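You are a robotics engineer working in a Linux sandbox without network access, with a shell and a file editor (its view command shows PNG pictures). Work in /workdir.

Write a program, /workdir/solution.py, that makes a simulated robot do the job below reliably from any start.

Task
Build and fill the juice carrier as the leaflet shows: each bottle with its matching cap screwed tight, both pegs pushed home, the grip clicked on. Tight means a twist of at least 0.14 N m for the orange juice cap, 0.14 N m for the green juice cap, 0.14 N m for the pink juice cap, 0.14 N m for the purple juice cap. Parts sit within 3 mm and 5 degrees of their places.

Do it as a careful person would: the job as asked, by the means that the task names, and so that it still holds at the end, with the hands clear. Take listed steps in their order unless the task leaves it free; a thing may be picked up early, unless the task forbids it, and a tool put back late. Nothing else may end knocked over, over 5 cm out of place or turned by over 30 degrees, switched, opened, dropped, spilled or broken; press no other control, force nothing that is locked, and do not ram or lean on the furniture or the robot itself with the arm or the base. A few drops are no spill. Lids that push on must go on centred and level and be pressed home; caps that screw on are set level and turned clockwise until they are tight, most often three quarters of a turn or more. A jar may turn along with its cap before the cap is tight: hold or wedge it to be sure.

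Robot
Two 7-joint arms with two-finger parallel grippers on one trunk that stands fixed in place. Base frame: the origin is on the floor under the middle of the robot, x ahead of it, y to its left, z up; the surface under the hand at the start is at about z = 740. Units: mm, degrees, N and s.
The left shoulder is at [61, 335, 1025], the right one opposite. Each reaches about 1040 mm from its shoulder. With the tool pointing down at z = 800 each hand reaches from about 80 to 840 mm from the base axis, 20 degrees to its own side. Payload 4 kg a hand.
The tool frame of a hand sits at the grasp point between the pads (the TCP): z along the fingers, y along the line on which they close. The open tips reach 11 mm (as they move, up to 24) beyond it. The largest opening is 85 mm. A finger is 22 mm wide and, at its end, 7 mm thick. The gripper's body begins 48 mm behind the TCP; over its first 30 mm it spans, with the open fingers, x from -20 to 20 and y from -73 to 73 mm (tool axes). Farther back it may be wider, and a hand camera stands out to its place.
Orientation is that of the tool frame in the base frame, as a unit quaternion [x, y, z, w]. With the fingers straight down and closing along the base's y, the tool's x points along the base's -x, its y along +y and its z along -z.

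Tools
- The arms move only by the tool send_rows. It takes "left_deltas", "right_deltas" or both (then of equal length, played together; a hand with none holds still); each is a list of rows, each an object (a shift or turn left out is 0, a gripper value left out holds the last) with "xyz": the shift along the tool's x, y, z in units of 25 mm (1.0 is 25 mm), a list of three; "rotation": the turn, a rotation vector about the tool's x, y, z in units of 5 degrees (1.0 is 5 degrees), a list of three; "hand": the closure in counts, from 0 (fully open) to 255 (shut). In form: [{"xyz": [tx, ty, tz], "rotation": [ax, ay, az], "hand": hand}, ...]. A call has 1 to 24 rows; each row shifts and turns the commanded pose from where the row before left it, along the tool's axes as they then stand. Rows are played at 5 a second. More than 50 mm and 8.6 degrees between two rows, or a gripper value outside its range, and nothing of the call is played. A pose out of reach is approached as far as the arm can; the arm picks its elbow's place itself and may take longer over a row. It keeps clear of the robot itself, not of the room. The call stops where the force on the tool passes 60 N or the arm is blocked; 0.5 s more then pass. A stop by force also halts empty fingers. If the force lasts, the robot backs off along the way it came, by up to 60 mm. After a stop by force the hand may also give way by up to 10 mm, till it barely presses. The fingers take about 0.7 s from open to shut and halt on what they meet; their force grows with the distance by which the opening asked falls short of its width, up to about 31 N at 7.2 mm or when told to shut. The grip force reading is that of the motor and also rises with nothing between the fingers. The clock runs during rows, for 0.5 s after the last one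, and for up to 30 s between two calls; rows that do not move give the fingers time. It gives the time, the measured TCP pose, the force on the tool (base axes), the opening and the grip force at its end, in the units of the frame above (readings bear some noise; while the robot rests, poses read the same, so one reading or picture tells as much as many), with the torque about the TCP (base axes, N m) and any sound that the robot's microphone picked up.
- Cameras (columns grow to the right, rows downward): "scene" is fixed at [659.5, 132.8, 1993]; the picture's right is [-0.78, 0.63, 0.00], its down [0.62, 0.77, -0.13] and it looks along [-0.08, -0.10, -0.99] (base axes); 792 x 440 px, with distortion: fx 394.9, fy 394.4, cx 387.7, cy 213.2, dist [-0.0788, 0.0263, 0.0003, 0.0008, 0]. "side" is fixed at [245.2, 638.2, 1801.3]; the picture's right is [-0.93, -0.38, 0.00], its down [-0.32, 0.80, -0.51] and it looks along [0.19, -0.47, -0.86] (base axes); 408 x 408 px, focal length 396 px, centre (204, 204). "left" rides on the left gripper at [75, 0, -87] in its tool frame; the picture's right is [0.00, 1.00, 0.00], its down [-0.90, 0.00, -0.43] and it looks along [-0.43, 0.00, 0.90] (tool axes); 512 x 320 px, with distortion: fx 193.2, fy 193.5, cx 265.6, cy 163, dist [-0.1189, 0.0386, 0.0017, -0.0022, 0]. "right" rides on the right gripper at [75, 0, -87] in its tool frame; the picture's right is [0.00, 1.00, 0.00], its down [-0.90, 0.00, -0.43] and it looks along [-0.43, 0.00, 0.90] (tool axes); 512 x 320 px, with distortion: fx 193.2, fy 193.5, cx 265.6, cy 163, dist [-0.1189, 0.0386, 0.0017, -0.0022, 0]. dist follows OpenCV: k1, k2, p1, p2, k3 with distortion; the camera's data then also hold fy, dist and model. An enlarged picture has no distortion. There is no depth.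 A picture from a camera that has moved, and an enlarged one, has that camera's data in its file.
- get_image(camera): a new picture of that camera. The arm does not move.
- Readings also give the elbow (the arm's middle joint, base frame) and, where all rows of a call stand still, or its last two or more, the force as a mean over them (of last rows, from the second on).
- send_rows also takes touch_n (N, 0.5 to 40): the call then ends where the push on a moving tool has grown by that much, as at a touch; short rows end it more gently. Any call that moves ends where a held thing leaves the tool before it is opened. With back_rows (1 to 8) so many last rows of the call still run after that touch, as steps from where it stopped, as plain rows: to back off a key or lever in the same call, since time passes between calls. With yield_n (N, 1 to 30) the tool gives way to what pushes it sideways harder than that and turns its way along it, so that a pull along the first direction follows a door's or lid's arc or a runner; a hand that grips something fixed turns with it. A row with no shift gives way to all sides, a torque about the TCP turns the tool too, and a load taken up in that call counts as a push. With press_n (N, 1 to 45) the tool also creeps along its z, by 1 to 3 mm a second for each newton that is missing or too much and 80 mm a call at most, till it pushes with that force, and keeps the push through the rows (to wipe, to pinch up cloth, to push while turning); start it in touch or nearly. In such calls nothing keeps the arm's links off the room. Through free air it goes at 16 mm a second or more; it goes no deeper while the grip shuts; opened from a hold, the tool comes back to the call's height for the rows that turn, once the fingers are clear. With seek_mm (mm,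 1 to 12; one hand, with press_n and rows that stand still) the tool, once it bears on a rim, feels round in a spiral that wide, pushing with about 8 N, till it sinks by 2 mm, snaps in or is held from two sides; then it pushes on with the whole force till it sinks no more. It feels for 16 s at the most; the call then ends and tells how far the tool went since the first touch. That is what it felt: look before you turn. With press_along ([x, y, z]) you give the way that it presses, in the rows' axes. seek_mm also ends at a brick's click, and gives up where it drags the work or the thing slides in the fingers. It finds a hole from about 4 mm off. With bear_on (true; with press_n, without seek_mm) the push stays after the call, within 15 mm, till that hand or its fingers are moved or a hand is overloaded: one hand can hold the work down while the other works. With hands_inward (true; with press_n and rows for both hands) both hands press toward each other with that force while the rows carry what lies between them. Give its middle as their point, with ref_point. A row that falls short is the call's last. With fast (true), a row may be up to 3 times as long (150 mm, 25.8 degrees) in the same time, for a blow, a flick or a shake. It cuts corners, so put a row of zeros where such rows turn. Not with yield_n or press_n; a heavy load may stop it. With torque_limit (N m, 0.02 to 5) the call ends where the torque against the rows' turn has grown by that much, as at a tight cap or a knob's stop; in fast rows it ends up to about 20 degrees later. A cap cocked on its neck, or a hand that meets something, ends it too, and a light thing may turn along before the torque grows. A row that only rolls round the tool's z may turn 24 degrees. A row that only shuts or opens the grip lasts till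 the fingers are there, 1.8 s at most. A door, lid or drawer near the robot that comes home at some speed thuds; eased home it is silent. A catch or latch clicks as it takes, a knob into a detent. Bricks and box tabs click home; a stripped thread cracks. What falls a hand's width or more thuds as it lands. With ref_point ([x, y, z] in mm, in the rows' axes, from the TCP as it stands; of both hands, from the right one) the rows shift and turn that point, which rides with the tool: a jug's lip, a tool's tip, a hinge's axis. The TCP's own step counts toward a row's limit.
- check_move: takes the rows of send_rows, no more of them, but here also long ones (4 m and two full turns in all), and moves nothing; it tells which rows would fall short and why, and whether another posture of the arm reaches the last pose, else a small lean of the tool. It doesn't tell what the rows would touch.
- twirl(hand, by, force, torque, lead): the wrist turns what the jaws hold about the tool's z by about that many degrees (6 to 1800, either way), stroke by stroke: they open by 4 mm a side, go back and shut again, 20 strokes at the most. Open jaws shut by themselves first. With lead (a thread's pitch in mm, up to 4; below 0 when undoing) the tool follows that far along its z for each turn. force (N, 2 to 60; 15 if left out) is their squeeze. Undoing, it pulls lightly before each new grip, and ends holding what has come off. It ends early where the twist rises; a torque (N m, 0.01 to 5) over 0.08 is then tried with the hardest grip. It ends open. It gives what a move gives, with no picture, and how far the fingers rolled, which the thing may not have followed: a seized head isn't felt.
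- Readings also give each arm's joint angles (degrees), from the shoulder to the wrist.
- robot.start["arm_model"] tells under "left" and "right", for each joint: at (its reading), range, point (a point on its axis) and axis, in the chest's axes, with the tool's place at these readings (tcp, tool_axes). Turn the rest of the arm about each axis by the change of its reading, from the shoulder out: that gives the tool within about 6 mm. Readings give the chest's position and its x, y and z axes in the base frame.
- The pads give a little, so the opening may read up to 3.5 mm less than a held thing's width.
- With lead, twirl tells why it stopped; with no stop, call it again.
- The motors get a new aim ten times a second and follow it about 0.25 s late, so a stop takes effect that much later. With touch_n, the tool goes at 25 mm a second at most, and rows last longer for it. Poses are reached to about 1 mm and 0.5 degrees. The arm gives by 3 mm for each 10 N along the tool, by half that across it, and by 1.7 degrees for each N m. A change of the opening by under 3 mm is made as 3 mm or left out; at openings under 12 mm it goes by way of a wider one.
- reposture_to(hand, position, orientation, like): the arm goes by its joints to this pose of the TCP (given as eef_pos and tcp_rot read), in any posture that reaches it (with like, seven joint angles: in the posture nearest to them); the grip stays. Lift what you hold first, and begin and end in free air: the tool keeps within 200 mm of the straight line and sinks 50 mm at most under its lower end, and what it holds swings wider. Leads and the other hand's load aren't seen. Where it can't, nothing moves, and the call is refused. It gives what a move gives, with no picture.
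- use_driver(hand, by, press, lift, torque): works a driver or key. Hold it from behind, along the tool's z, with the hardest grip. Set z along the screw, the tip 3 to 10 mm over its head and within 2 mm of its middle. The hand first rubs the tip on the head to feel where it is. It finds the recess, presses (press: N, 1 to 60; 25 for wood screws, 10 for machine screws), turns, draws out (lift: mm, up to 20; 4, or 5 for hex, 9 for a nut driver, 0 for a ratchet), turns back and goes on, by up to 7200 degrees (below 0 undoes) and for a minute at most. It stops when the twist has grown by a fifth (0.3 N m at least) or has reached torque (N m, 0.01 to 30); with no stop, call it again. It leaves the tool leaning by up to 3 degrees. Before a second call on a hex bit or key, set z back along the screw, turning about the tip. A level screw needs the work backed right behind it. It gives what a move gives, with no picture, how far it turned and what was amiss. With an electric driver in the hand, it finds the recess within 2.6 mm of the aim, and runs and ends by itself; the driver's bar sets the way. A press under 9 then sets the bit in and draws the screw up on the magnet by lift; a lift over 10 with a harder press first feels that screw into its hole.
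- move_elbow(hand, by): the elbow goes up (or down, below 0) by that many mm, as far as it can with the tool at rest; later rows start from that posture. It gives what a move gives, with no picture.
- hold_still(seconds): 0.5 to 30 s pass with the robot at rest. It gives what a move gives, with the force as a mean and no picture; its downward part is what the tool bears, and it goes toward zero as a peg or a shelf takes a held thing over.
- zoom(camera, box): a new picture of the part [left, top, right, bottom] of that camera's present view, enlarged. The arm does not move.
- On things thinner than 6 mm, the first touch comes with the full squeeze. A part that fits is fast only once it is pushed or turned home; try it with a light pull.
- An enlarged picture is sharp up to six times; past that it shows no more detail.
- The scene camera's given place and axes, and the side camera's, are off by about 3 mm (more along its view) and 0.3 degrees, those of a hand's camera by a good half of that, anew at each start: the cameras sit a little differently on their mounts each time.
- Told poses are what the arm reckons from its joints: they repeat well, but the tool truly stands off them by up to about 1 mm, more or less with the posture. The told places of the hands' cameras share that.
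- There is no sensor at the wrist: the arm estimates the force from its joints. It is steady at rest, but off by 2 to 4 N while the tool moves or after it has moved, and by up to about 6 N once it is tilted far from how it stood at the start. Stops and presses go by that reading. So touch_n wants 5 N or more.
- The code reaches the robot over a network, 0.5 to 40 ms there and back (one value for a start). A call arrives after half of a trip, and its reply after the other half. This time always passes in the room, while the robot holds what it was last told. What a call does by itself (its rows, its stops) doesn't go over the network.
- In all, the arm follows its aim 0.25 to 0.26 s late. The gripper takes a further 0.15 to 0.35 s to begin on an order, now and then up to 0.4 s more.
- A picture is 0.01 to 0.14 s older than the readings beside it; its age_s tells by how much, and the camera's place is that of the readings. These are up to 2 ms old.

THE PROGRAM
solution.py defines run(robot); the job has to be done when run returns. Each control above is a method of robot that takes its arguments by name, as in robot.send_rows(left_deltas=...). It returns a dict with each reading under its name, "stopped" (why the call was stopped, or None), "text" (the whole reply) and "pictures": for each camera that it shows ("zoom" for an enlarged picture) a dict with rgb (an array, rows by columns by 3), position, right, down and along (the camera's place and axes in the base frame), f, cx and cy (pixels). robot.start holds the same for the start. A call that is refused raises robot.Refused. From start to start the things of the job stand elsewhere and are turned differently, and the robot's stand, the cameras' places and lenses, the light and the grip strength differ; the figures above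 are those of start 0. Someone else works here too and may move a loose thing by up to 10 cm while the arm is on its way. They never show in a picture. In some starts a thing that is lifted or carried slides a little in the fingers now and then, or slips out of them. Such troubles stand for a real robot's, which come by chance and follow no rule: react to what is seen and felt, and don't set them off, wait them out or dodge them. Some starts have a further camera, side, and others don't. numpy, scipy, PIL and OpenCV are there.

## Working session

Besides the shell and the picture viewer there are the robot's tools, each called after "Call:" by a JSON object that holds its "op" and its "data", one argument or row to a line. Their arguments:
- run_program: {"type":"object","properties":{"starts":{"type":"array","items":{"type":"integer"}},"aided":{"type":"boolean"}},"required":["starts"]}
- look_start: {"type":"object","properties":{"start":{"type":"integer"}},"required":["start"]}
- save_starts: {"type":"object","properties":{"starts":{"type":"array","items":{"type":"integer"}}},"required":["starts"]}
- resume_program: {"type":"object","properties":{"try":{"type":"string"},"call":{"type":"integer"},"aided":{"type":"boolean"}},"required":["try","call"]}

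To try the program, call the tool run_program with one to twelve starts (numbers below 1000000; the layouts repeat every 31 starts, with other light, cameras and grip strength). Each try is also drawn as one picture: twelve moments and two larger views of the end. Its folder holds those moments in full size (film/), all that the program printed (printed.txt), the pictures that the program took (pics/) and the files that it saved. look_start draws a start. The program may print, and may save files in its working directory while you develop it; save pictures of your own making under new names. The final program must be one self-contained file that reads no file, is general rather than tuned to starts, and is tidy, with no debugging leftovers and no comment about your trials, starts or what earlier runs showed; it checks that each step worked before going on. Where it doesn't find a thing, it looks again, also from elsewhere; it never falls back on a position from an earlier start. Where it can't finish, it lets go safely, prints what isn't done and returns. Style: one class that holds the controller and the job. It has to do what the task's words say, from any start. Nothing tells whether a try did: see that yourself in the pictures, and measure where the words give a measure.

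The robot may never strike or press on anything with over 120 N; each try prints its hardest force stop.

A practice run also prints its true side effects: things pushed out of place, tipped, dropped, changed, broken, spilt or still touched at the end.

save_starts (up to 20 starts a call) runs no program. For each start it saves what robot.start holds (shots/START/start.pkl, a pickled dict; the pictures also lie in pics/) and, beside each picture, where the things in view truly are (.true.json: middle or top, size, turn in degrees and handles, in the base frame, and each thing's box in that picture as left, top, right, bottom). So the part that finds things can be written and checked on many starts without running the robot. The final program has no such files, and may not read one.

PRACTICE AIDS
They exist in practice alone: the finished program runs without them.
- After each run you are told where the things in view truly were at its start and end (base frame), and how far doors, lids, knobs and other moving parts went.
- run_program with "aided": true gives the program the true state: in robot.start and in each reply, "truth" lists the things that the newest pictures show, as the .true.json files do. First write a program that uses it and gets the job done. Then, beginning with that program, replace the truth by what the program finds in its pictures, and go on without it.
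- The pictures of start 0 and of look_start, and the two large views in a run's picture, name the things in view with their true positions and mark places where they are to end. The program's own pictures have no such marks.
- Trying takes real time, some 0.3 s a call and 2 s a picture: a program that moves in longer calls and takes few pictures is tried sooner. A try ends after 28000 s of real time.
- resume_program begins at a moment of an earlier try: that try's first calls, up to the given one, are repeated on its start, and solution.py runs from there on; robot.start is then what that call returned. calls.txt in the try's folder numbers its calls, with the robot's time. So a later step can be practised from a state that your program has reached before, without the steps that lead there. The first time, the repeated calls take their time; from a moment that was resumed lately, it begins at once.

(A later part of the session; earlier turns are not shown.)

```bash
cd /workdir; wc -l src/*; cat build.sh; cat src/a_core.py
```

```text
   345 src/a_core.py
   228 src/b_find.py
   191 src/c_parts.py
   531 src/d_arm.py
   169 src/dev.py
   628 src/e_job.py
    62 src/x.py
    36 src/x_dropper.txt
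  2190 total
#!/bin/bash
# build.sh [tail files]: joins the sources into solution.py
cd /workdir/src && cat a_core.py $(ls b_*.py 2>/dev/null) c_parts.py d_arm.py e_job.py "$@" > ../solution.py && cd .. && python3 -c "
import time; t=time.time(); import solution; print('ok', round(time.time()-t,1))"
"""Builds and fills the juice carrier.

Lengths are in mm, angles in degrees, forces in N. A pose is a 4x4 matrix in the robot's base frame.
"""
import functools
import itertools

import cv2
import numpy as np
from scipy.ndimage import gaussian_filter, map_coordinates
from scipy.optimize import least_squares
from scipy.spatial import ConvexHull, cKDTree
from scipy.spatial.transform import Rotation

X, Y, Z = np.eye(3)
inv, norm = np.linalg.inv, np.linalg.norm


# ------------------------------------------------------------------ poses

def frame(position=(0, 0, 0), yaw=0.0):
    c, s = np.cos(np.radians(yaw)), np.sin(np.radians(yaw))
    return np.array([[c, -s, 0, position[0]], [s, c, 0, position[1]], [0, 0, 1, position[2]], [0, 0, 0, 1]], float)


def turn(rotvec):
    pose = np.eye(4)
    pose[:3, :3] = cv2.Rodrigues(np.radians(np.asarray(rotvec, float)))[0]
    return pose


def apply(pose, points):
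    return np.asarray(points, float) @ pose[:3, :3].T + pose[:3, 3]


def swing(a, b):
    """The shortest turn that takes direction a to direction b."""
    return turn(unit(np.cross(a, b)) * np.degrees(np.arctan2(norm(np.cross(a, b)), np.dot(a, b))))


def about(point, pose):
    return frame(point) @ pose @ frame(np.negative(point))


def place_of(pose):
    return pose[:3, 3]


def yaw_of(pose):
    return np.degrees(np.arctan2(pose[1, 0] - pose[0, 1], pose[0, 0] + pose[1, 1]))


def rotvec_of(pose):
    return Rotation.from_matrix(pose[:3, :3]).as_rotvec(degrees=True)


def moved(pose, axes, step):
    """The pose after a shift (step[:3]) and a turn (step[3:]) in the given axes."""
    return axes @ frame(step[:3]) @ turn(step[3:]) @ inv(axes) @ pose


def unit(v):
    return v / np.maximum(norm(v, axis=-1, keepdims=True), 1e-9)


def wrap(angle, period=360):
    return (angle + period / 2) % period - period / 2


# ------------------------------------------------------------------ shapes

def box(x, y, z):
    return np.array(list(itertools.product(x, y, z)), float)


def plate(outline, thickness):
    return np.array([(x, y, z) for x, z in outline for y in (-thickness / 2, thickness / 2)], float)


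def ring(radius, z, half=0.0, n=24):
    """A circle, or with half > 0 a square with corners of that radius."""
    angle = (np.arange(n) + 0.5) * 2 * np.pi / n
    c, s = np.cos(angle), np.sin(angle)
    r = radius / np.cos(np.pi / n / 1.5)
    return np.c_[r * c + half * np.sign(c), r * s + half * np.sign(s), np.full(n, z)]


def mirrored(*pieces, axis=0):
    return [piece * (1 - 2 * np.eye(3)[axis] * flip) for piece in pieces for flip in (0, 1)]


def edge_rows(a, b, n1, n2, spacing):
    """Points along an edge, each with the edge's direction and the normals of its two faces."""
    n = max(1, int(norm(b - a) / spacing))
    return [[a + (b - a) * (t + 0.5) / n, unit(b - a), n1, n2] for t in range(n)]


def hull_edges(hull, spacing):
    rows = []
    for i, neighbours in enumerate(hull.neighbors):
        for j in neighbours[neighbours > i]:
            n1, n2 = hull.equations[i, :3], hull.equations[j, :3]
            if n1 @ n2 < 0.9999:
                rows += edge_rows(*hull.points[np.intersect1d(hull.simplices[i], hull.simplices[j])], n1, n2, spacing)
    return np.array(rows)


def hull_skin(hull, spacing):
    """Points all over the surface, about that far apart."""
    points = []
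    for a, b, c in hull.points[hull.simplices]:
        n = int(1.5 * max(norm(b - a), norm(c - a)) / spacing) + 1
        u, v = np.triu_indices(n + 1)
        points.append(a + np.outer(u, b - a) / n + np.outer(n - v, c - a) / n)
    points = np.vstack(points)
    return points[np.unique(np.floor(points / spacing), axis=0, return_index=True)[1]]


def shape(*pieces, marks=(), spacing=3.0, bevel=0.5, bare=()):
    """A body made of convex pieces, each given by its corner points, with flat marks given by their corners.

    The pieces whose numbers are in bare do not have the body's colour.
    """
    hulls = [ConvexHull(piece) for piece in pieces]
    planes = [np.unique(hull.equations.round(5), axis=0) for hull in hulls]
    edges = []
    for k, hull in enumerate(hulls):
        rows = hull_edges(hull, spacing)
        for other in planes[:k] + planes[k + 1:]:
            rows = rows[(rows[:, 0] @ other[:, :3].T + other[:, 3]).max(1) > 0.4]
        edges.append(rows)
    for mark in marks:
        normal = unit(np.cross(mark[1] - mark[0], mark[2] - mark[1]))
        edges += [edge_rows(mark[k - 1], mark[k], normal, normal, spacing) for k in range(len(mark))]
    corners = np.vstack(pieces)
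    return {"pieces": pieces, "planes": planes, "edges": np.vstack(edges), "bevel": bevel, "corners": corners,
            "bare": bare,
            "skin": np.vstack([hull_skin(hull, 2 * spacing) for hull in hulls]),
            "bounds": np.array([corners.min(0), corners.max(0)]), "middle": (corners.min(0) + corners.max(0)) / 2}


def skins(bodies):
    return np.vstack([apply(pose, model["skin"]) for model, pose in bodies])


@functools.cache
def gripper_boxes(gap):
    """The gripper with its camera and wrist, as boxes (lowest and highest corner) in the tool frame."""
    h = gap / 2
    tip = np.sqrt(57.15 ** 2 - (h - 5.5) ** 2) - 33
    knuckle = 64 + 0.22 * h
    finger = [[(-11, h, tip - 7), (11, h + 7.5, tip)], [(-11, h, tip - 40), (11, h + 14, tip - 7)],
              [(-18, h, -60), (18, h + 14, tip - 38)]]
    depths, widths = np.linspace(tip - 41, -62, 6), np.linspace(min(h + 28, knuckle), knuckle, 6)
    finger += [[(-14, h, depths[k + 1]), (14, widths[k + 1], depths[k])] for k in range(5)]
    other = [[(a[0], -b[1], a[2]), (b[0], -a[1], b[2])] for a, b in finger]
    body = [[(-14, -knuckle, -80), (14, knuckle, -62)], [(-20, -43, -100), (20, 43, -48)],
            [(-54, -14, -122), (0, 14, -80)], [(0, -14, -130), (102, 14, -78)],
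            [(-38, -22, -150), (38, 22, -92)], [(-22, -38, -150), (22, 38, -92)],
            [(0, -45, -172), (80, 45, -140)], [(-44, -44, -355), (44, 44, -140)]]
    return np.array(finger + other + body, float)


def lowest_point(tool, gap):
    boxes = gripper_boxes(gap)
    return (apply(tool, boxes.mean(1))[:, 2] - (boxes[:, 1] - boxes[:, 0]) / 2 @ np.abs(tool[2, :3])).min()


def box_distance(points, bounds):
    """Smallest distance from the points to the boxes; below zero where a point is inside."""
    if not len(points):
        return np.inf
    beyond = np.abs(points[:, None] - bounds.mean(1)) - (bounds[:, 1] - bounds[:, 0]) / 2
    return (norm(np.maximum(beyond, 0), axis=2) + np.minimum(beyond.max(2), 0)).min()


# ------------------------------------------------------------------ pictures

def as_view(picture, correction=np.eye(4)):
    """A picture with its camera's pose, its tones on a logarithmic scale, and its colours against its grey parts."""
    pose = frame(picture["position"])
    pose[:3, :3] = Rotation.from_matrix(np.c_[picture["right"], picture["down"], picture["along"]]).as_matrix()
    r, g, b = np.log(cv2.GaussianBlur(picture["rgb"].astype(np.float32), (0, 0), 1.0) + 25).transpose(2, 0, 1)
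    tones = np.dstack([0.25 * (r + g + b), r - b, 1.2 * g - 0.6 * (r + b)])
    some = tones[::4, ::4].reshape(-1, 3)
    chroma = norm(some[:, 1:], axis=1)
    light, u, v = (tones - np.median(some[chroma <= max(0.25, chroma.min())], axis=0)).transpose(2, 0, 1)
    return {**picture, "pose": correction @ pose, "tones": tones, "covers": [], "paints": {},
            "colours": (np.degrees(np.arctan2(v, u)), np.hypot(u, v), light), "vacant": np.ones_like(light)}


def project(view, points):
    p = apply(inv(view["pose"]), points)
    depth = np.maximum(p[..., 2], 1.0)
    x, y = p[..., 0] / depth, p[..., 1] / depth
    if "dist" in view:
        k1, k2, p1, p2, _ = view["dist"]
        r2 = x * x + y * y
        k = 1 + k1 * r2 + k2 * r2 * r2
        x, y = x * k + 2 * p1 * x * y + p2 * (r2 + 2 * x * x), y * k + p1 * (r2 + 2 * y * y) + 2 * p2 * x * y
    return np.stack([view["cx"] + view["f"] * x, view["cy"] + view.get("fy", view["f"]) * y], -1) - 0.5


def point_under(view, uv, height):
    """The point at that height which the pixel shows."""
    flat = (np.array(uv, float) + 0.5 - (view["cx"], view["cy"])) / (view["f"], view.get("fy", view["f"]))
    flat = cv2.undistortPoints(flat[None, None], np.eye(3), np.array(view.get("dist", np.zeros(5)), float))[0, 0]
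    eye, ray = place_of(view["pose"]), view["pose"][:3, :3] @ (*flat, 1)
    return eye + ray * (height - eye[2]) / min(ray[2], -0.1)


def sample(image, uv):
    uv = uv.astype(np.float32)
    return cv2.remap(image, uv[..., 0], uv[..., 1], cv2.INTER_LINEAR, borderMode=cv2.BORDER_REPLICATE)


def hidden(points, eye, model, pose):
    """Which of the points the body hides from the eye."""
    back = inv(pose)
    start = apply(back, points)
    way = apply(back, eye) - start
    result = np.zeros(len(points), bool)
    for planes in model["planes"]:
        offset, rate = start @ planes[:, :3].T + planes[:, 3], way @ planes[:, :3].T
        t = -offset / np.where(np.abs(rate) < 1e-9, 1e-9, rate)
        enter = np.where(rate <= -1e-9, t, 0).max(1).clip(0)
        leave = np.where(rate > -1e-9, t, 1).min(1).clip(None, 1)
        result |= enter < leave
    return result


def unhidden(points, eye, bodies):
    shown = np.ones(len(points), bool)
    for model, pose in bodies:
        shown[shown] = ~hidden(points[shown], eye, model, pose)
    return shown


def visible_edges(view, model, pose, others):
    """Points and directions of the outline and the sharp edges that the picture should show."""
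    eye = place_of(view["pose"])
    point = apply(pose, model["edges"][:, 0])
    along, n1, n2 = (model["edges"][:, 1:] @ pose[:3, :3].T).transpose(1, 0, 2)
    sight = unit(eye - point)
    f1, f2, bend = (n1 * sight).sum(1), (n2 * sight).sum(1), (n1 * n2).sum(1)
    outline = f1 * f2 <= 0
    keep = outline | ((f1 > 0.12) & (f2 > 0.12) & ((bend < 0.5) | (bend > 0.9999)))
    keep &= np.abs((along * sight).sum(1)) < 0.98
    outward = unit(n1 + n2)
    across = unit(np.cross(along, sight))
    across *= np.sign((across * outward).sum(1))[:, None]
    point = point + model["bevel"] * (np.where(outline[:, None], across, outward) - (n1 + n2) / (1 + bend)[:, None])
    point, along, outward = point[keep], along[keep], outward[keep]
    uv = project(view, point)
    height, width = view["rgb"].shape[:2]
    keep = (uv > 3).all(1) & (uv < (width - 4, height - 4)).all(1) & ((point - eye) @ view["pose"][:3, 2] > 20)
    lifted = point + (0.5 * model["bevel"] + 0.3) * outward
    keep[keep] = unhidden(lifted[keep], eye, [(model, pose), *others, *view["covers"]])
    return point[keep], along[keep]


def edge_profiles(view, point, along, reach):
    """Strength of the picture's edges on a line across each model edge, in half pixels."""
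    uv = project(view, point)
    tangent = unit(project(view, point + 0.1 * along) - uv)
    normal = tangent[:, ::-1] * (1, -1)
    line = uv[:, None] + np.arange(-reach - 1, reach + 1.1, 0.5)[None, :, None] * normal[:, None]
    tones = sum(sample(view["tones"], line + s * tangent[:, None]) for s in (-2, 0, 2)) / 3
    return uv, normal, norm(tones[:, 4:] - tones[:, :-4], axis=2) / 2


def nearest_peaks(strength, expected, window):
    """Offset (pixels) and worth (0 to 1) of the best edge near the expected offset on each line."""
    middle = strength.shape[1] // 2
    left, centre, right = strength[:, :-2], strength[:, 1:-1], strength[:, 2:]
    offset = (np.arange(1, strength.shape[1] - 1) - middle) / 2
    offset = offset + 0.25 * (left - right) / np.minimum(left - 2 * centre + right, -1e-9)
    worth = np.where((centre >= left) & (centre > right), centre / (centre + 0.03), 0)
    best = (worth * np.exp(-0.5 * ((offset - expected[:, None]) / window).clip(-9, 9) ** 2)).argmax(1)
    rows = np.arange(len(best))
    return np.where(worth[rows, best] > 0, offset[rows, best], middle), worth[rows, best]


def best_step(flow, strength, state, scatter, rng):
    """Random search, coarse to fine, for the step that puts most model edges on picture edges."""
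    pick = rng.permutation(len(flow))[:300]
    flow, worth = flow[pick], (strength / (strength + 0.03))[pick].astype(np.float32)
    middle = worth.shape[1] // 2
    steps = np.vstack([np.zeros(6), 1.2 * scatter * rng.standard_normal((3000, 6))])
    size = scatter * norm(flow, axis=1).mean()
    for shrink in (0.35, 0.17, 0.08, 0.04, 0.02):
        blur = max(0.7, 0.8 * shrink * size)
        table = cv2.GaussianBlur(cv2.dilate(worth, np.ones((1, 2 * int(blur) + 1))), (0, 1), 1.5 * blur)
        table -= table.mean(1, keepdims=True)
        table[:, [0, -1]] = 0
        index = np.rint(middle + 2 * steps @ flow.T).astype(int).clip(0, 2 * middle)
        score = table[np.arange(len(flow)), index].mean(1) - 0.002 * ((steps + state) ** 2).sum(1)
        elite = steps[np.argsort(-score)[:30]]
        steps = np.vstack([elite, np.repeat(elite, 25, 0) + shrink * scatter * rng.standard_normal((750, 6))])
    return elite[0]


def fit(model, pose, views, spread, axes=None, others=()):
    """The pose near the given one at which the model's edges lie on the pictures' edges.

    spread is the expected error, as shifts and turns in the given axes (the body's own if left out).
    The result's support is the share of the edges that were found.
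    """
    axes = pose if axes is None else axes
    spread = np.asarray(spread, float)
    rng = np.random.default_rng(0)
    state = np.zeros(6)
    for scatter in (1.0, 0.3, 0.0, 0.0):
        now = moved(pose, axes, state * spread)
        nudges = [moved(pose, axes, (state + 0.01 * e) * spread) @ inv(now) for e in np.eye(6)]
        parts = []
        for view in views:
            point, along = visible_edges(view, model, now, others)
            if len(point):
                uv = project(view, point)
                flow = np.stack([project(view, apply(nudge, point)) - uv for nudge in nudges], 2) / 0.01
                parts.append((view, point, along, flow))
        if sum(len(part[1]) for part in parts) < 12:
            return {"pose": pose, "support": 0.0, "count": 0, "matches": []}
        reach = int(min(70, 6 + 2.5 * scatter * max(norm(part[3], axis=(1, 2)).mean() for part in parts)))
        probes = [edge_profiles(view, point, along, reach) for view, point, along, _ in parts]
        flow = np.vstack([np.einsum("nk,nkj->nj", probe[1], part[3]) for probe, part in zip(probes, parts)])
        strength = np.vstack([probe[2] for probe in probes])
        step = best_step(flow, strength, state, scatter, rng) if scatter else np.zeros(6)
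        for window in (2.0, 1.5, 1.0, 1.0, 1.0):
            found, worth = nearest_peaks(strength, flow @ step, window)
            weight = 0.5 * worth ** 2 / (1 + ((found - flow @ step) / (0.7 * window)) ** 2) ** 2
            step = np.linalg.solve(flow.T @ (flow * weight[:, None]) + np.eye(6), flow.T @ (weight * found) - state)
        state = state + step
    hit = (np.abs(found - flow @ step) < 1.0) & (worth > 0.25)
    cuts = np.cumsum([len(part[1]) for part in parts])[:-1]
    matches = [(part[0], apply(inv(now), part[1]), probe[0] + f[:, None] * probe[1], probe[1], w)
               for part, probe, f, w in zip(parts, probes, np.split(found, cuts), np.split(weight, cuts))]
    return {"pose": moved(pose, axes, state * spread), "support": hit.mean(), "count": len(hit), "matches": matches}


def fit_twice(model, pose, views, near, far, axes=None, others=()):
    """The fit with the near spread, unless the one with the far spread is clearly better."""
    near, far = [fit(model, pose, views, spread, axes, others) for spread in (near, far)]
    return far if far["support"] > near["support"] + 0.12 else near
```

```bash
cd /workdir; cat src/b_find.py src/c_parts.py
```

```text
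# ------------------------------------------------------------------ finding things

def top_view(views, low, high, level, scale):
    """Pictures from one place, redrawn as one that looks straight down on that part of the table."""
    eye = place_of(views[0]["pose"])
    x, y = np.meshgrid(*[np.arange(high[k] - scale / 2, low[k], -scale) for k in (0, 1)], indexing="ij")
    points = np.dstack([x, y, np.full_like(x, level)])
    rgb, known = np.zeros(points.shape, np.float32), np.zeros(x.shape, bool)
    for view in views:
        uv = project(view, points)
        local = apply(inv(view["pose"]), points)
        inside = (uv > 1).all(2) & (uv < np.array(view["rgb"].shape[1::-1]) - 2).all(2)
        inside &= norm(local[..., :2], axis=2) < 2 * local[..., 2]
        part = sample(view["rgb"].astype(np.float32), uv)
        if (inside & known).any():
            part *= rgb[inside & known].mean(0) / part[inside & known].mean(0)
        rgb[inside], known = part[inside], known | inside
    rgb[~known] = np.median(rgb[known], axis=0)
    return as_view({"rgb": rgb.clip(0, 255).astype(np.uint8), "position": eye, "right": -Y, "down": -X, "along": -Z,
                    "f": (eye[2] - level) / scale, "cx": (high[1] - eye[1]) / scale, "cy": (high[0] - eye[0]) / scale})


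def paint_map(view, paint):
    """How well (0 to 1) each pixel fits a colour."""
    if paint not in view["paints"]:
        view["paints"][paint] = np.prod([(np.minimum(value - low, high - value) / soft + 1).clip(0, 1) for
                                         value, (low, high), soft in zip(view["colours"], paint, (4, 0.08, 0.1))], 0)
    return view["paints"][paint]


def fill(image, uv, value):
    cv2.fillConvexPoly(image, cv2.convexHull((16 * uv.clip(-1e4, 1e4)).astype(np.int32)), value, cv2.LINE_8, 4)


def blank_out(view, model, pose, margin=2.5):
    """Marks the pixels that show a body as accounted for."""
    for piece in model["pieces"]:
        grown = apply(pose, (piece[:, None] + margin * np.r_[np.eye(3), -np.eye(3)]).reshape(-1, 3))
        if ((grown - place_of(view["pose"])) @ view["pose"][:3, 2]).min() > 5:
            fill(view["vacant"], project(view, grown), 0)


def match(view, parts, pose, reach):
    """Lays the outlines of coloured parts (model, paint, pose in the group) over the picture, up to reach (mm) aside.

    Returns the best score and its pose. The score is the share of the right colours inside less that just outside.
    """
    paints = list({paint: None for _, paint, _ in parts})
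    pieces = [(apply(pose @ place, piece), 255 if k in model["bare"] else paints.index(paint) + 1)
              for model, paint, place in parts for k, piece in enumerate(model["pieces"])]
    corners = np.vstack([points for points, _ in pieces])
    middle = (corners.min(0) + corners.max(0)) / 2
    depths = (corners - place_of(view["pose"])) @ view["pose"][:3, 2]
    pixel, uv = depths.mean() / view["f"], project(view, corners)
    if depths.min() < 30 or np.ptp(uv, axis=0).max() > 1500:
        return -1.0, pose
    halo, reach = int(7 / pixel) + 1, int(reach / pixel)
    low = uv.min(0) - halo - 1
    size = (np.ptp(uv, axis=0) + 2 * halo + 4).astype(int)
    labels = np.zeros(size[::-1], np.uint8)
    for points, label in sorted(pieces, key=lambda piece: piece[0][:, 2].max()):
        fill(labels, project(view, points) - low, label)
    around = (cv2.dilate(labels, np.ones((2 * halo + 1,) * 2)) > 0) & (cv2.dilate(labels, np.ones((3, 3))) == 0)
    painted = max(1, ((labels > 0) & (labels < 255)).sum())
    window = np.array([[1, 0, reach - low[0]], [0, 1, reach - low[1]]]), tuple((size + 2 * reach).tolist())
    score = 0
    for label, paint in enumerate(paints, 1):
        found = cv2.warpAffine(paint_map(view, paint), *window) * cv2.warpAffine(view["vacant"], *window)
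        weights = ((labels == label) / painted - around / around.sum()).astype(np.float32)
        score = score + cv2.matchTemplate(found, weights, cv2.TM_CCORR)
    _, best, _, shift = cv2.minMaxLoc(score)
    return best, frame(point_under(view, project(view, middle) + shift - reach, middle[2]) - middle) @ pose


def settle(view, parts, rest, pose, reach, sweep):
    """Matches a group that rests in that way near the pose, then fits its first part's edges.

    Returns the pose and its merit: 1 for a thing in plain sight, about half of that for a half hidden one.
    """
    pivot = pose @ inv(rest) @ frame(apply(rest, parts[0][0]["middle"]))
    score, pose = max((match(view, parts, moved(pose, pivot, (0, 0, 0, 0, 0, angle)), reach)
                       for angle in {-sweep, 0, sweep}), key=lambda found: found[0])
    result = fit(parts[0][0], pose, [view], (reach / 5, reach / 5, 0.05, 0.01, 0.01, 0.01 + sweep), frame(place_of(pose)),
                 [(model, pose @ place) for model, _, place in parts[1:]])
    return result["pose"], score * (0.1 + 1.1 * result["support"])


def search(view, parts, rest, yaws):
    """Pose and merit of the best match anywhere on the table, for a group that rests at that height and lean."""
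    corners = apply(rest, np.vstack([apply(place, model["corners"]) for model, _, place in parts]))
    middle, size = (corners.min(0) + corners.max(0)) / 2, norm(np.ptp(corners, axis=0)[:2])
    pixels = size * view["f"] / (view["pose"][2, 3] - middle[2])
    mass = np.max([paint_map(view, paint) for _, paint, _ in parts], 0) * view["vacant"]
    inner, outer = [cv2.blur(cv2.blur(mass, (n, n)), (n, n)) for n in (int(0.4 * pixels) | 1, int(pixels) | 1)]
    contrast, best, tried = inner - outer, (rest, 0.0), 0
    while best[1] < 0.7 and tried < 5 and contrast.max() > 0.06:
        peak = cv2.minMaxLoc(contrast)[3]
        cv2.circle(contrast, peak, int(0.6 * pixels) + 1, 0, -1)
        place = point_under(view, peak, middle[2])
        if (WORK_AREA[0] < place[:2]).all() and (place[:2] < WORK_AREA[1]).all():
            tried += 1
            score, pose = max((match(view, parts, frame(place, yaw) @ frame(-middle) @ rest, 10 + size / 5)
                               for yaw in yaws), key=lambda found: found[0])
            if score > 0.75 * best[1]:
                found = settle(view, parts, rest, pose, 8 + size / 25, np.ptp(yaws[:2]) / 3)
                best = max(best, found, key=lambda found: found[1])
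    return best


def paint_share(view, model, paint, pose, others):
    """How much of what the picture should show of a body has its colour."""
    points = apply(pose, 0.9 * model["skin"] + 0.1 * model["middle"])
    uv = project(view, points)
    shown = (uv > 0).all(1) & (uv < view["rgb"].shape[1::-1]).all(1)
    shown[shown] = unhidden(points[shown], place_of(view["pose"]), [*others, *view["covers"]])
    return sample(paint_map(view, paint), uv[shown][None]).mean() if shown.any() else 0.0


def colour_cloud(views, paint, grid, others, holes):
    """For each point of the grid, how far the pictures speak for (1) or against (-2) a thing of that colour there.

    Holes in the colour up to that size (mm), as print and labels leave them, count as coloured.
    """
    cloud, points = np.zeros(grid.shape[:3]), grid.reshape(-1, *grid.shape[2:])
    for view in views:
        eye, size = place_of(view["pose"]), view["rgb"].shape[1::-1]
        scale = view["f"] / norm(points.mean((0, 1)) - eye)
        known = skins([*others, *view["covers"]])
        uv = project(view, known).round().astype(int)
        inside = (uv >= 0).all(1) & (uv < size).all(1) & ((known - eye) @ view["pose"][:3, 2] > 20)
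        depth = np.full(size[::-1], 1e4, np.float32)
        np.minimum.at(depth, tuple(uv[inside].T[::-1]), norm(known[inside] - eye, axis=1))
        depth = cv2.erode(depth, np.ones((int(7 * scale) | 1,) * 2))
        uv = project(view, points)
        shown = (uv > 0).all(2) & (uv < size).all(2) & (norm(points - eye, axis=2) < sample(depth, uv) + 5)
        found = paint_map(view, paint)
        own = cv2.morphologyEx(found * view["vacant"], cv2.MORPH_OPEN, np.ones((5, 5)))
        filled = cv2.morphologyEx(own, cv2.MORPH_CLOSE, np.ones((int(holes * scale) | 1,) * 2))
        worth = np.max([3 * own - 2, 2.6 * filled - 2, 2.15 * found - 2], 0)
        cloud += np.where(shown, sample(worth, uv), -0.1).reshape(cloud.shape) / len(views)
    return cloud


def cloud_poses(model, cloud, grid):
    """Different poses in which the model fills the cloud's brightest part, the best first."""
    rng, count, step = np.random.default_rng(0), 240, grid[1, 0, 0, 0] - grid[0, 0, 0, 0]
    points = rng.permutation(model["skin"])[:160] - model["middle"]
    radius = norm(points, axis=1).max()
    bright = gaussian_filter(cloud.clip(0), 1.5).ravel() ** 4 + 1e-12
    places = grid.reshape(-1, 3)[rng.choice(cloud.size, count, p=bright / bright.sum())]
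    square = Rotation.create_group("O")[rng.integers(24, size=count)]
    turns = (Rotation.from_rotvec(np.outer(rng.uniform(0, 2 * np.pi, count), Z)) * square).as_matrix()
    for blur, stride in ((3, 0.5), (2, 0.3), (1.2, 0.15), (0.7, 0.06), (0.5, 0.03)):
        table = gaussian_filter(cloud, blur)
        for _ in range(5):
            scale = stride * np.r_[0, rng.uniform(0.1, 1, 15)][:, None]
            spins = rng.standard_normal((count, 16, 3)) * scale * rng.choice((0.1, 1), (count, 16, 3))
            tried = Rotation.from_rotvec(spins.reshape(-1, 3)).as_matrix().reshape(count, 16, 3, 3) @ turns[:, None]
            spots = places[:, None] + radius / 2 * scale * rng.standard_normal((count, 16, 3))
            index = (points @ tried.swapaxes(2, 3) + spots[:, :, None] - grid[0, 0, 0]) / step
            scores = map_coordinates(table, np.moveaxis(index, -1, 0), order=1, cval=-1).mean(2) - 0.002 * spots[..., 2]
            best = np.arange(count), scores.argmax(1)
            turns, places = tried[best], spots[best]
    poses, outline = [], np.vstack([model["corners"], model["edges"][::5, 0]])
    for k in np.argsort(-scores[best]):
        pose = frame(places[k])
        pose[:3, :3] = turns[k]
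        pose = pose @ frame(-model["middle"])
        if all(cKDTree(model["edges"][:, 0]).query(apply(inv(other) @ pose, outline))[0].max() > 2.6 for other in poses):
            poses.append(pose)
        if len(poses) == 14:
            break
    return poses


def can_lie(model, pose, others, table):
    """Whether a body at that pose touches the table or another body, and is sunk in neither."""
    points = apply(pose, model["skin"])
    depths = [points[:, 2] - table]
    for body, place in others:
        local = apply(inv(place), points)
        depths += [(local @ planes[:, :3].T + planes[:, 3]).max(1) for planes in body["planes"]]
    depths = np.min(depths, 0)
    return depths.min() < 6 and points[:, 2].min() > table - 4 and (depths < -2).mean() < 0.06


def locate(model, paint, views, spot, others, table):
    """Fits a body that lies in any way near the spot to pictures from several sides."""
    radius = norm(model["bounds"][1] - model["middle"])
    step = (radius + 50) / 36
    across, heights = step * np.arange(-36, 37), np.arange(table - 3 * step, table + radius + 140, step)
    grid = np.stack(np.meshgrid(spot[0] + across, spot[1] + across, heights, indexing="ij"), -1)
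    cloud = np.where(grid[..., 2] > table - step, colour_cloud(views, paint, grid, others, 0.65 * radius), -1)
    others = [(body, pose) for body, pose in others if norm(apply(pose, body["skin"]) - spot, axis=1).min() < 300]

    def refined(pose):
        for shift in (2.5, 1):
            result = fit(model, pose, views, [shift] * 3 + [min(8, 90 * shift / radius)] * 3,
                         pose @ frame(model["middle"]), others)
            pose = result["pose"]
        result["share"] = np.mean([paint_share(view, model, paint, pose, others) for view in views])
        result["merit"] = (result["support"] - 0.35) * result["count"] * result["share"]
        return result

    results = [refined(pose) for pose in cloud_poses(model, cloud, grid)]
    first = max(results, key=lambda result: result["merit"])["pose"]
    results += [refined(first @ about(model["middle"], turn(rotvec))) for rotvec in (90 * X, 180 * X, 270 * X, 180 * Z)]
    return max((result for result in results if can_lie(model, result["pose"], others, table)),
               key=lambda result: result["merit"], default=None)


def at_rest(model, pose, table):
    """The pose laid flat on the table, if it is so but for the error of measuring."""
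    normals = ConvexHull(apply(pose, model["corners"])).equations[:, :3]
    flat = about(apply(pose, model["middle"]), swing(normals[normals[:, 2].argmin()], -Z)) @ pose
    flat = frame((table - apply(flat, model["corners"])[:, 2].min()) * Z) @ flat
    return flat if norm(apply(flat - pose, model["corners"]), axis=1).max() < 3.5 else pose


def reads_upright(views, pose):
    """Whether the print on a green slat is the right way up: the gap between its words is then right of the middle."""
    sights = [unit(apply(inv(pose), place_of(view["pose"])))[1] for view in views]
    view, side = views[np.abs(sights).argmax()], np.sign(max(sights, key=abs))
    left, right = [sample(view["tones"], project(view, apply(pose, box(xs, (3 * side,), (14.5, 15.5))))[None])[..., 0].mean()
                   for xs in (side * np.arange(2.5, 8), -side * np.arange(2.5, 8))]
    return left > right

# ------------------------------------------------------------------ the robot and the kit

TABLE = 740.0
WORK_AREA = np.array([(285.0, -720.0), (1060.0, 720.0)])
SIDE = {"left": 1, "right": -1}
OTHER = {"left": "right", "right": "left"}
SHOULDER = np.array([61.0, 335.0, 1025.0])
WRIST = 309.5                  # from the TCP back to the wrist's middle
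ARM_SPAN = (262.0, 724.0)      # from the shoulder to the wrist
UPPER_ARM, FOREARM = 421.0, 314.5
EASY_TWIST = 15.0              # the last joint's angle from which it can turn equally far both ways
DOWN = np.diag([-1.0, 1, -1, 1])

# Poses of the tool from which its camera sees the origin.
SIGHTS = [frame(yaw=yaw) @ turn(lean * Y) @ DOWN @ frame(yaw=spin) @ frame(np.negative(spot))
          for yaw in range(0, 360, 30) for lean in (15, 35, 55) for spin in range(0, 360, 60)
          for spot in ((0, 0, 180), (-110, 0, 140), (0, 140, 150), (0, -140, 150))]

# Each model has its origin in the middle of its underside; boards lie along x.
MODELS = {
    "base": shape(box((-71.5, 71.5), (-72.9, 72.9), (0, 12)), *mirrored(
        box((63.3, 71.5), (-72.9, 72.9), (12, 78)),
        *mirrored(box((57.6, 63.3), (4.3, 58.9), (12, 78)), box((57.6, 63.3), (65.6, 72.9), (12, 78)),
                  box((3.5, 57.6), (4.5, 7.5), (12, 20)), box((3.5, 6.5), (7.5, 59), (12, 20)), axis=1))),
    "slat": shape(box((-63, 63), (-3, 3), (0, 30)), spacing=2.0),
    "divider": shape(box((-58, 58), (-3, 3), (0, 30)), *mirrored(box((4.5, 58), (-3, 3), (30, 60))), spacing=2.0),
    "handle": shape(*mirrored(box((3.5, 63), (-4, 4), (0, 30)),
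                              plate([(39.7, 139), (60.9, 139), (55.9, 165), (39.7, 165)], 8)),
                    box((-63, 63), (-4, 4), (30, 43.5)), box((-49, 49), (-4, 4), (43.5, 53)),
                    plate([(-63, 53), (63, 53), (63, 128), (60.9, 139), (-60.9, 139), (-63, 128)], 8),
                    plate([(-55.9, 165), (55.9, 165), (52, 185), (-52, 185)], 8), bevel=0.8),
    "peg": shape(box((-8.75, 8.75), (-7.9, 7.9), (0, 15.8)),
                 np.vstack([ring(3.9, -8.75, n=16), ring(3.9, -27, n=16), ring(2.1, -29.5, n=16)])[:, ::-1] + 7.9 * Z,
                 spacing=1.5, bevel=1.1),
    "grip": shape(box((-38, 38), (-9, 9), (14, 20)), *mirrored(box((-38, 38), (4.5, 9), (0, 14)), axis=1),
                  spacing=2.0, bevel=1.4),
    "bottle": shape(np.vstack([ring(10, 0, 12.5, 32), ring(10, 1.5, 14, 32), ring(10, 83.5, 14, 32), ring(14.85, 100)]),
                    np.vstack([ring(14.85, 100), ring(14.85, 117.4)]),
                    marks=[apply(frame(yaw=yaw), box((24.1,), (-16.7, 16.7), (43, 73))[[0, 2, 3, 1]])
                           for yaw in (0, 90, 180, 270)], bare=(1,)),
    "cap": shape(np.vstack([ring(18.2, 0, n=48), ring(18.2, 14, n=48)]), marks=[ring(15.2, 0, n=48)[::-1]],
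                 spacing=2.0, bevel=0.9),
    "rack": shape(box((-52, 52), (-158, 60), (0, 12)), *mirrored(
        *[box((0, 50), (y + s * 4, y + s * 9), (12, 22)) for y in range(-140, 1, 35) for s in (-1, 1)],
        *[box((0, 50), (40 + s * 5, 40 + s * 10), (12, 34)) for s in (-1, 1)]), spacing=4.0),
    "leaflet": shape(np.vstack([box((0, 170), (-210, 210), (0,)), box((148,), (-210, 210), (257,))]), spacing=8.0),
}
SYMMETRY = {"leaflet": 360, "rack": 360, "base": 180, "slat": 180, "divider": 180, "handle": 180, "peg": 360, "grip": 180, "bottle": 90, "cap": 30}

# The ranges of hue, chroma and lightness of each thing's colour, measured against the table's grey.
WOOD = ((3, 16), (0.3, 0.8), (-0.9, 0.5))
BROWN = ((-14, 1), (0.2, 0.6), (-2, -0.2))
PAINTS = {
    "base": WOOD, "plain slat": WOOD, "divider": WOOD, "handle": WOOD, "rack": BROWN, "peg": BROWN,
    "green slat": ((70, 112), (0.2, 2), (-2, 0.3)),
    "grip": ((-200, 200), (-1, 0.15), (-2, -0.44)),
    "leaflet": ((-200, 200), (-1, 0.25), (0.15, 2)),
    "orange cap": ((-4, 16), (0.85, 3), (-1, 0.5)), "orange bottle": ((-2, 22), (0.45, 3), (-0.6, 0.5)),
    "green cap": ((78, 112), (0.35, 3), (-1, 0.5)), "green bottle": ((28, 62), (0.25, 3), (-1, 0.5)),
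    "pink cap": ((-66, -44), (0.35, 3), (-0.5, 0.5)), "pink bottle": ((-41, -15), (0.25, 3), (-0.5, 0.5)),
    "purple cap": ((-145, -104), (0.25, 3), (-1, 0.5)), "purple bottle": ((-100, -64), (0.14, 3), (-1, 0.2)),
}

# Where the boards stand across the rack.
RACK_SLOTS = {"green slat 1": -140, "plain slat 1": -105, "green slat 2": -70, "plain slat 2": -35,
              "divider": 0, "handle": 40}

# The leaflet's view from above, in the frame of the carrier's base.
CELLS = {"purple": (-32, 33.2), "pink": (32, 33.2), "orange": (-32, -33.2), "green": (32, -33.2)}
WALL = 71.5                    # from the middle to the outside of a wall with a peg hole
PEG_SEAT = np.array([80.25, 0, 52.3])
PEGS = ("peg 1", "peg 2")
CAP_HEIGHT = 106.0             # of a tight cap's rim over its bottle's foot
KIT = ["leaflet", "base", "rack", *RACK_SLOTS, *[f"{colour} {kind}" for kind in ("cap", "bottle") for colour in CELLS],
       *PEGS, "grip"]


def kind_of(name):
    return next(word for word in name.split() if word in MODELS)


def model_of(name):
    return MODELS[kind_of(name)]


def sort_of(name):
    """The name without the number that tells two of a sort apart."""
    return name.rstrip(" 12")


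def paint_of(name):
    return PAINTS[sort_of(name)]


def yaws_of(name):
    """The turns in which a thing is searched for. The leaflet faces the robot."""
    if name == "leaflet":
        return np.arange(-30, 31, 6)
    return np.arange(0, SYMMETRY[kind_of(name)], {"cap": 30, "bottle": 15, "peg": 15}.get(kind_of(name), 9))


def grasp(point, width, opening, yaw=0, pitch=0, roll=0, inset=7, cost=0.0, skew=0):
    """A hold with the pads on a point of a thing, that far (inset) from the finger tips.

    At yaw 0 the fingers come from above and close along the thing's y, with the camera on its -x side;
    pitch leans the hand towards +x. With roll the hand tips a board over in its slot, about the board's x,
    and with skew it turns a small thing on the table as the fingers close.
    "pose" is the tool's pose relative to the held thing, "pick" relative to the thing as it stands.
    """
    tip = gripper_boxes(width)[0, 1, 2]
    pose = frame(point, yaw) @ turn(pitch * Y) @ DOWN @ frame((inset - tip) * Z)
    return {"pose": pose, "pick": moved(pose, frame((*point[:2], 5)), (0, 0, 0, roll, 0, skew)), "width": width,
            "opening": opening + 2 * (point[2] - 5) * abs(np.radians(roll)), "slack": 3 + abs(skew) / 4,
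            "cost": cost + (pitch / 30) ** 2 + (roll / 4) ** 2 + (skew / 15) ** 2}


def low_grasp(width, opening, yaw, pitch, x=0.0, skew=0):
    """A hold on a low thing, with the finger tips just over the table."""
    height = 2.5 + 6 * np.cos(np.radians(pitch)) + 11 * abs(np.sin(np.radians(pitch)))
    return grasp((x, 0, height), width, opening, yaw, pitch, inset=6, skew=skew)


def bar_grasp(yaw, slant, spin, back):
    """A level hold on the handle's top bar, with the lower finger in the hand hole."""
    pose = frame(175 * Z, yaw + slant) @ turn(90 * Y) @ turn(spin * Z) @ frame(-back * Z)
    return {"pose": pose, "pick": pose, "width": 20, "opening": 30, "slack": 3, "cost": (slant / 18) ** 2 + back - 14}


LEANS = (0, 15, -15, 30, -30, 45, -45)
GRASPS = {
    "base": [grasp((64.5 * side, y, 66), 14, 40, yaw, pitch, inset=14, cost=abs(y) / 40)
             for side in (-1, 1) for y in (0, 28, -28) for yaw in (90, 270) for pitch in LEANS],
    "slat": [grasp((0, 0, 30 - depth / 2), 6, 16, yaw, 0, roll, depth / 2, (16 - depth) / 8)
             for yaw in (0, 180) for roll in (0, 5, -5) for depth in (16, 10)],
    "divider": [grasp((43 * side, 0, 53), 6, 16, 90 - 90 * side, pitch, roll)
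                for side in (-1, 1) for pitch in (0, 10, 20) for roll in (0, 4, -4, 8, -8)],
    "handle": [bar_grasp(yaw, slant, spin, back) for yaw in (90, 270) for spin in (90, 270)
               for slant, back in ((0, 14), (14, 14), (-14, 14), (28, 14), (-28, 14), (0, 20))],
    "bottle": [grasp((0, 0, 110), 28, 60, yaw, pitch, inset=8) for yaw in range(0, 360, 30) for pitch in LEANS],
    "cap": [low_grasp(37, 62, yaw, 0) for yaw in range(0, 360, 30)],
    "peg": [low_grasp(16, 40, 180, pitch, 5) for pitch in (-28, -36)],
    "grip": [grasp((0, 0, 14), 18, 42, yaw, pitch, inset=6) for yaw in (0, 180) for pitch in LEANS],
}


# Holds that only serve to move a thing to another place on the table.
ROUGH_GRASPS = {
    **GRASPS,
    "cap": [low_grasp(37, 62, yaw, pitch) for yaw in range(0, 360, 20) for pitch in (0, 12, 24, 36)],
    "peg": [low_grasp(width, width + 30, yaw, pitch, x, skew) for pitch in (0, 20, -20, 35, 45, 55)
            for width, yaw, x in ((16, 0, 0), (16, 180, 0), (38, 90, -10), (38, 270, -10))
            for skew in ((0, 15, -15, 30, -30) if width == 16 else (0,))],
    "grip": GRASPS["grip"] + [low_grasp(width, opening, yaw + side, pitch, 0, skew) for side in (0, 180)
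                              for width, opening, yaw, skews in ((18, 60, 0, (0, 20, -20, 35, -35)), (76, 85, 90, (0,)))
                              for pitch in (0, 20, -20, 35, 45, 55) for skew in skews],
}

# Lines on which a fallen part can be pinched: a point, the direction, the width, and the least depth of the pads past it.
PINCH_LINES = {
    "slat": [((x, 0, 15), Z, 30, 1.5) for x in (-40, 40)] + [((x, 0, z), Y, 6, 1.5) for x in (-40, 0, 40) for z in (8, 22)],
    "divider": [((x, 0, 30), Z, 60, 1.5) for x in (-25, 25)] + [((x, 0, z), Y, 6, 1.5) for x in (-43, 43) for z in (8, 52)],
    "bottle": [((0, 0, 55), Y, 47, 8)],
    "cap": [((0, 0, 7), Y, 37, 1.5)],
    "peg": [((0, 0, 7.9), Y, 16, -2.5)],
    "grip": [((0, 0, 10), X, 76, -2.5), ((0, 0, 12), Y, 18, 1.5)],
}

# The turns that leave a part looking the same, and those onto a side on which it can be laid on its way up.
SAME_TURNS = {"slat": [180 * X], "peg": [90 * X, 180 * X, 270 * X], "bottle": [90 * Z],
              "cap": [yaw * Z for yaw in range(15, 180, 15)]}
SIDE_TURNS = {"slat": [90 * X, -90 * X], "divider": [90 * X, -90 * X], "grip": [90 * X, -90 * X], "cap": [90 * Y, -90 * Y]}


def same_poses(name, pose):
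    turns = [] if name.startswith("green slat") else SAME_TURNS.get(kind_of(name), [])
    return [pose, *[pose @ about(model_of(name)["middle"], turn(rotvec)) for rotvec in turns]]


@functools.cache
def pinches(kind):
    """Holds from all sides, for a part that has fallen."""
    holds = []
    for (point, axis, width, least), pitch, yaw, inset, aside in itertools.product(
            PINCH_LINES[kind], range(0, 360, 15), (0, 180), (-2.5, 1.5, 3.5, 8, 14), (0, 7.5, -7.5)):
        tip = gripper_boxes(width)[0, 1, 2]
        pose = frame(point) @ swing(Y, axis) @ turn(pitch * Y) @ frame((0, 0, inset - tip), yaw) @ frame(aside * X)
        if inset >= least and box_distance(apply(inv(pose), MODELS[kind]["skin"][::2]), gripper_boxes(width + 6)) > 2:
            holds.append({"pose": pose, "pick": pose, "width": width, "opening": min(85, width + 24), "slack": 4,
                          "cost": abs(aside) / 8 + max(0, 8 - inset) / 3})
    return holds
```

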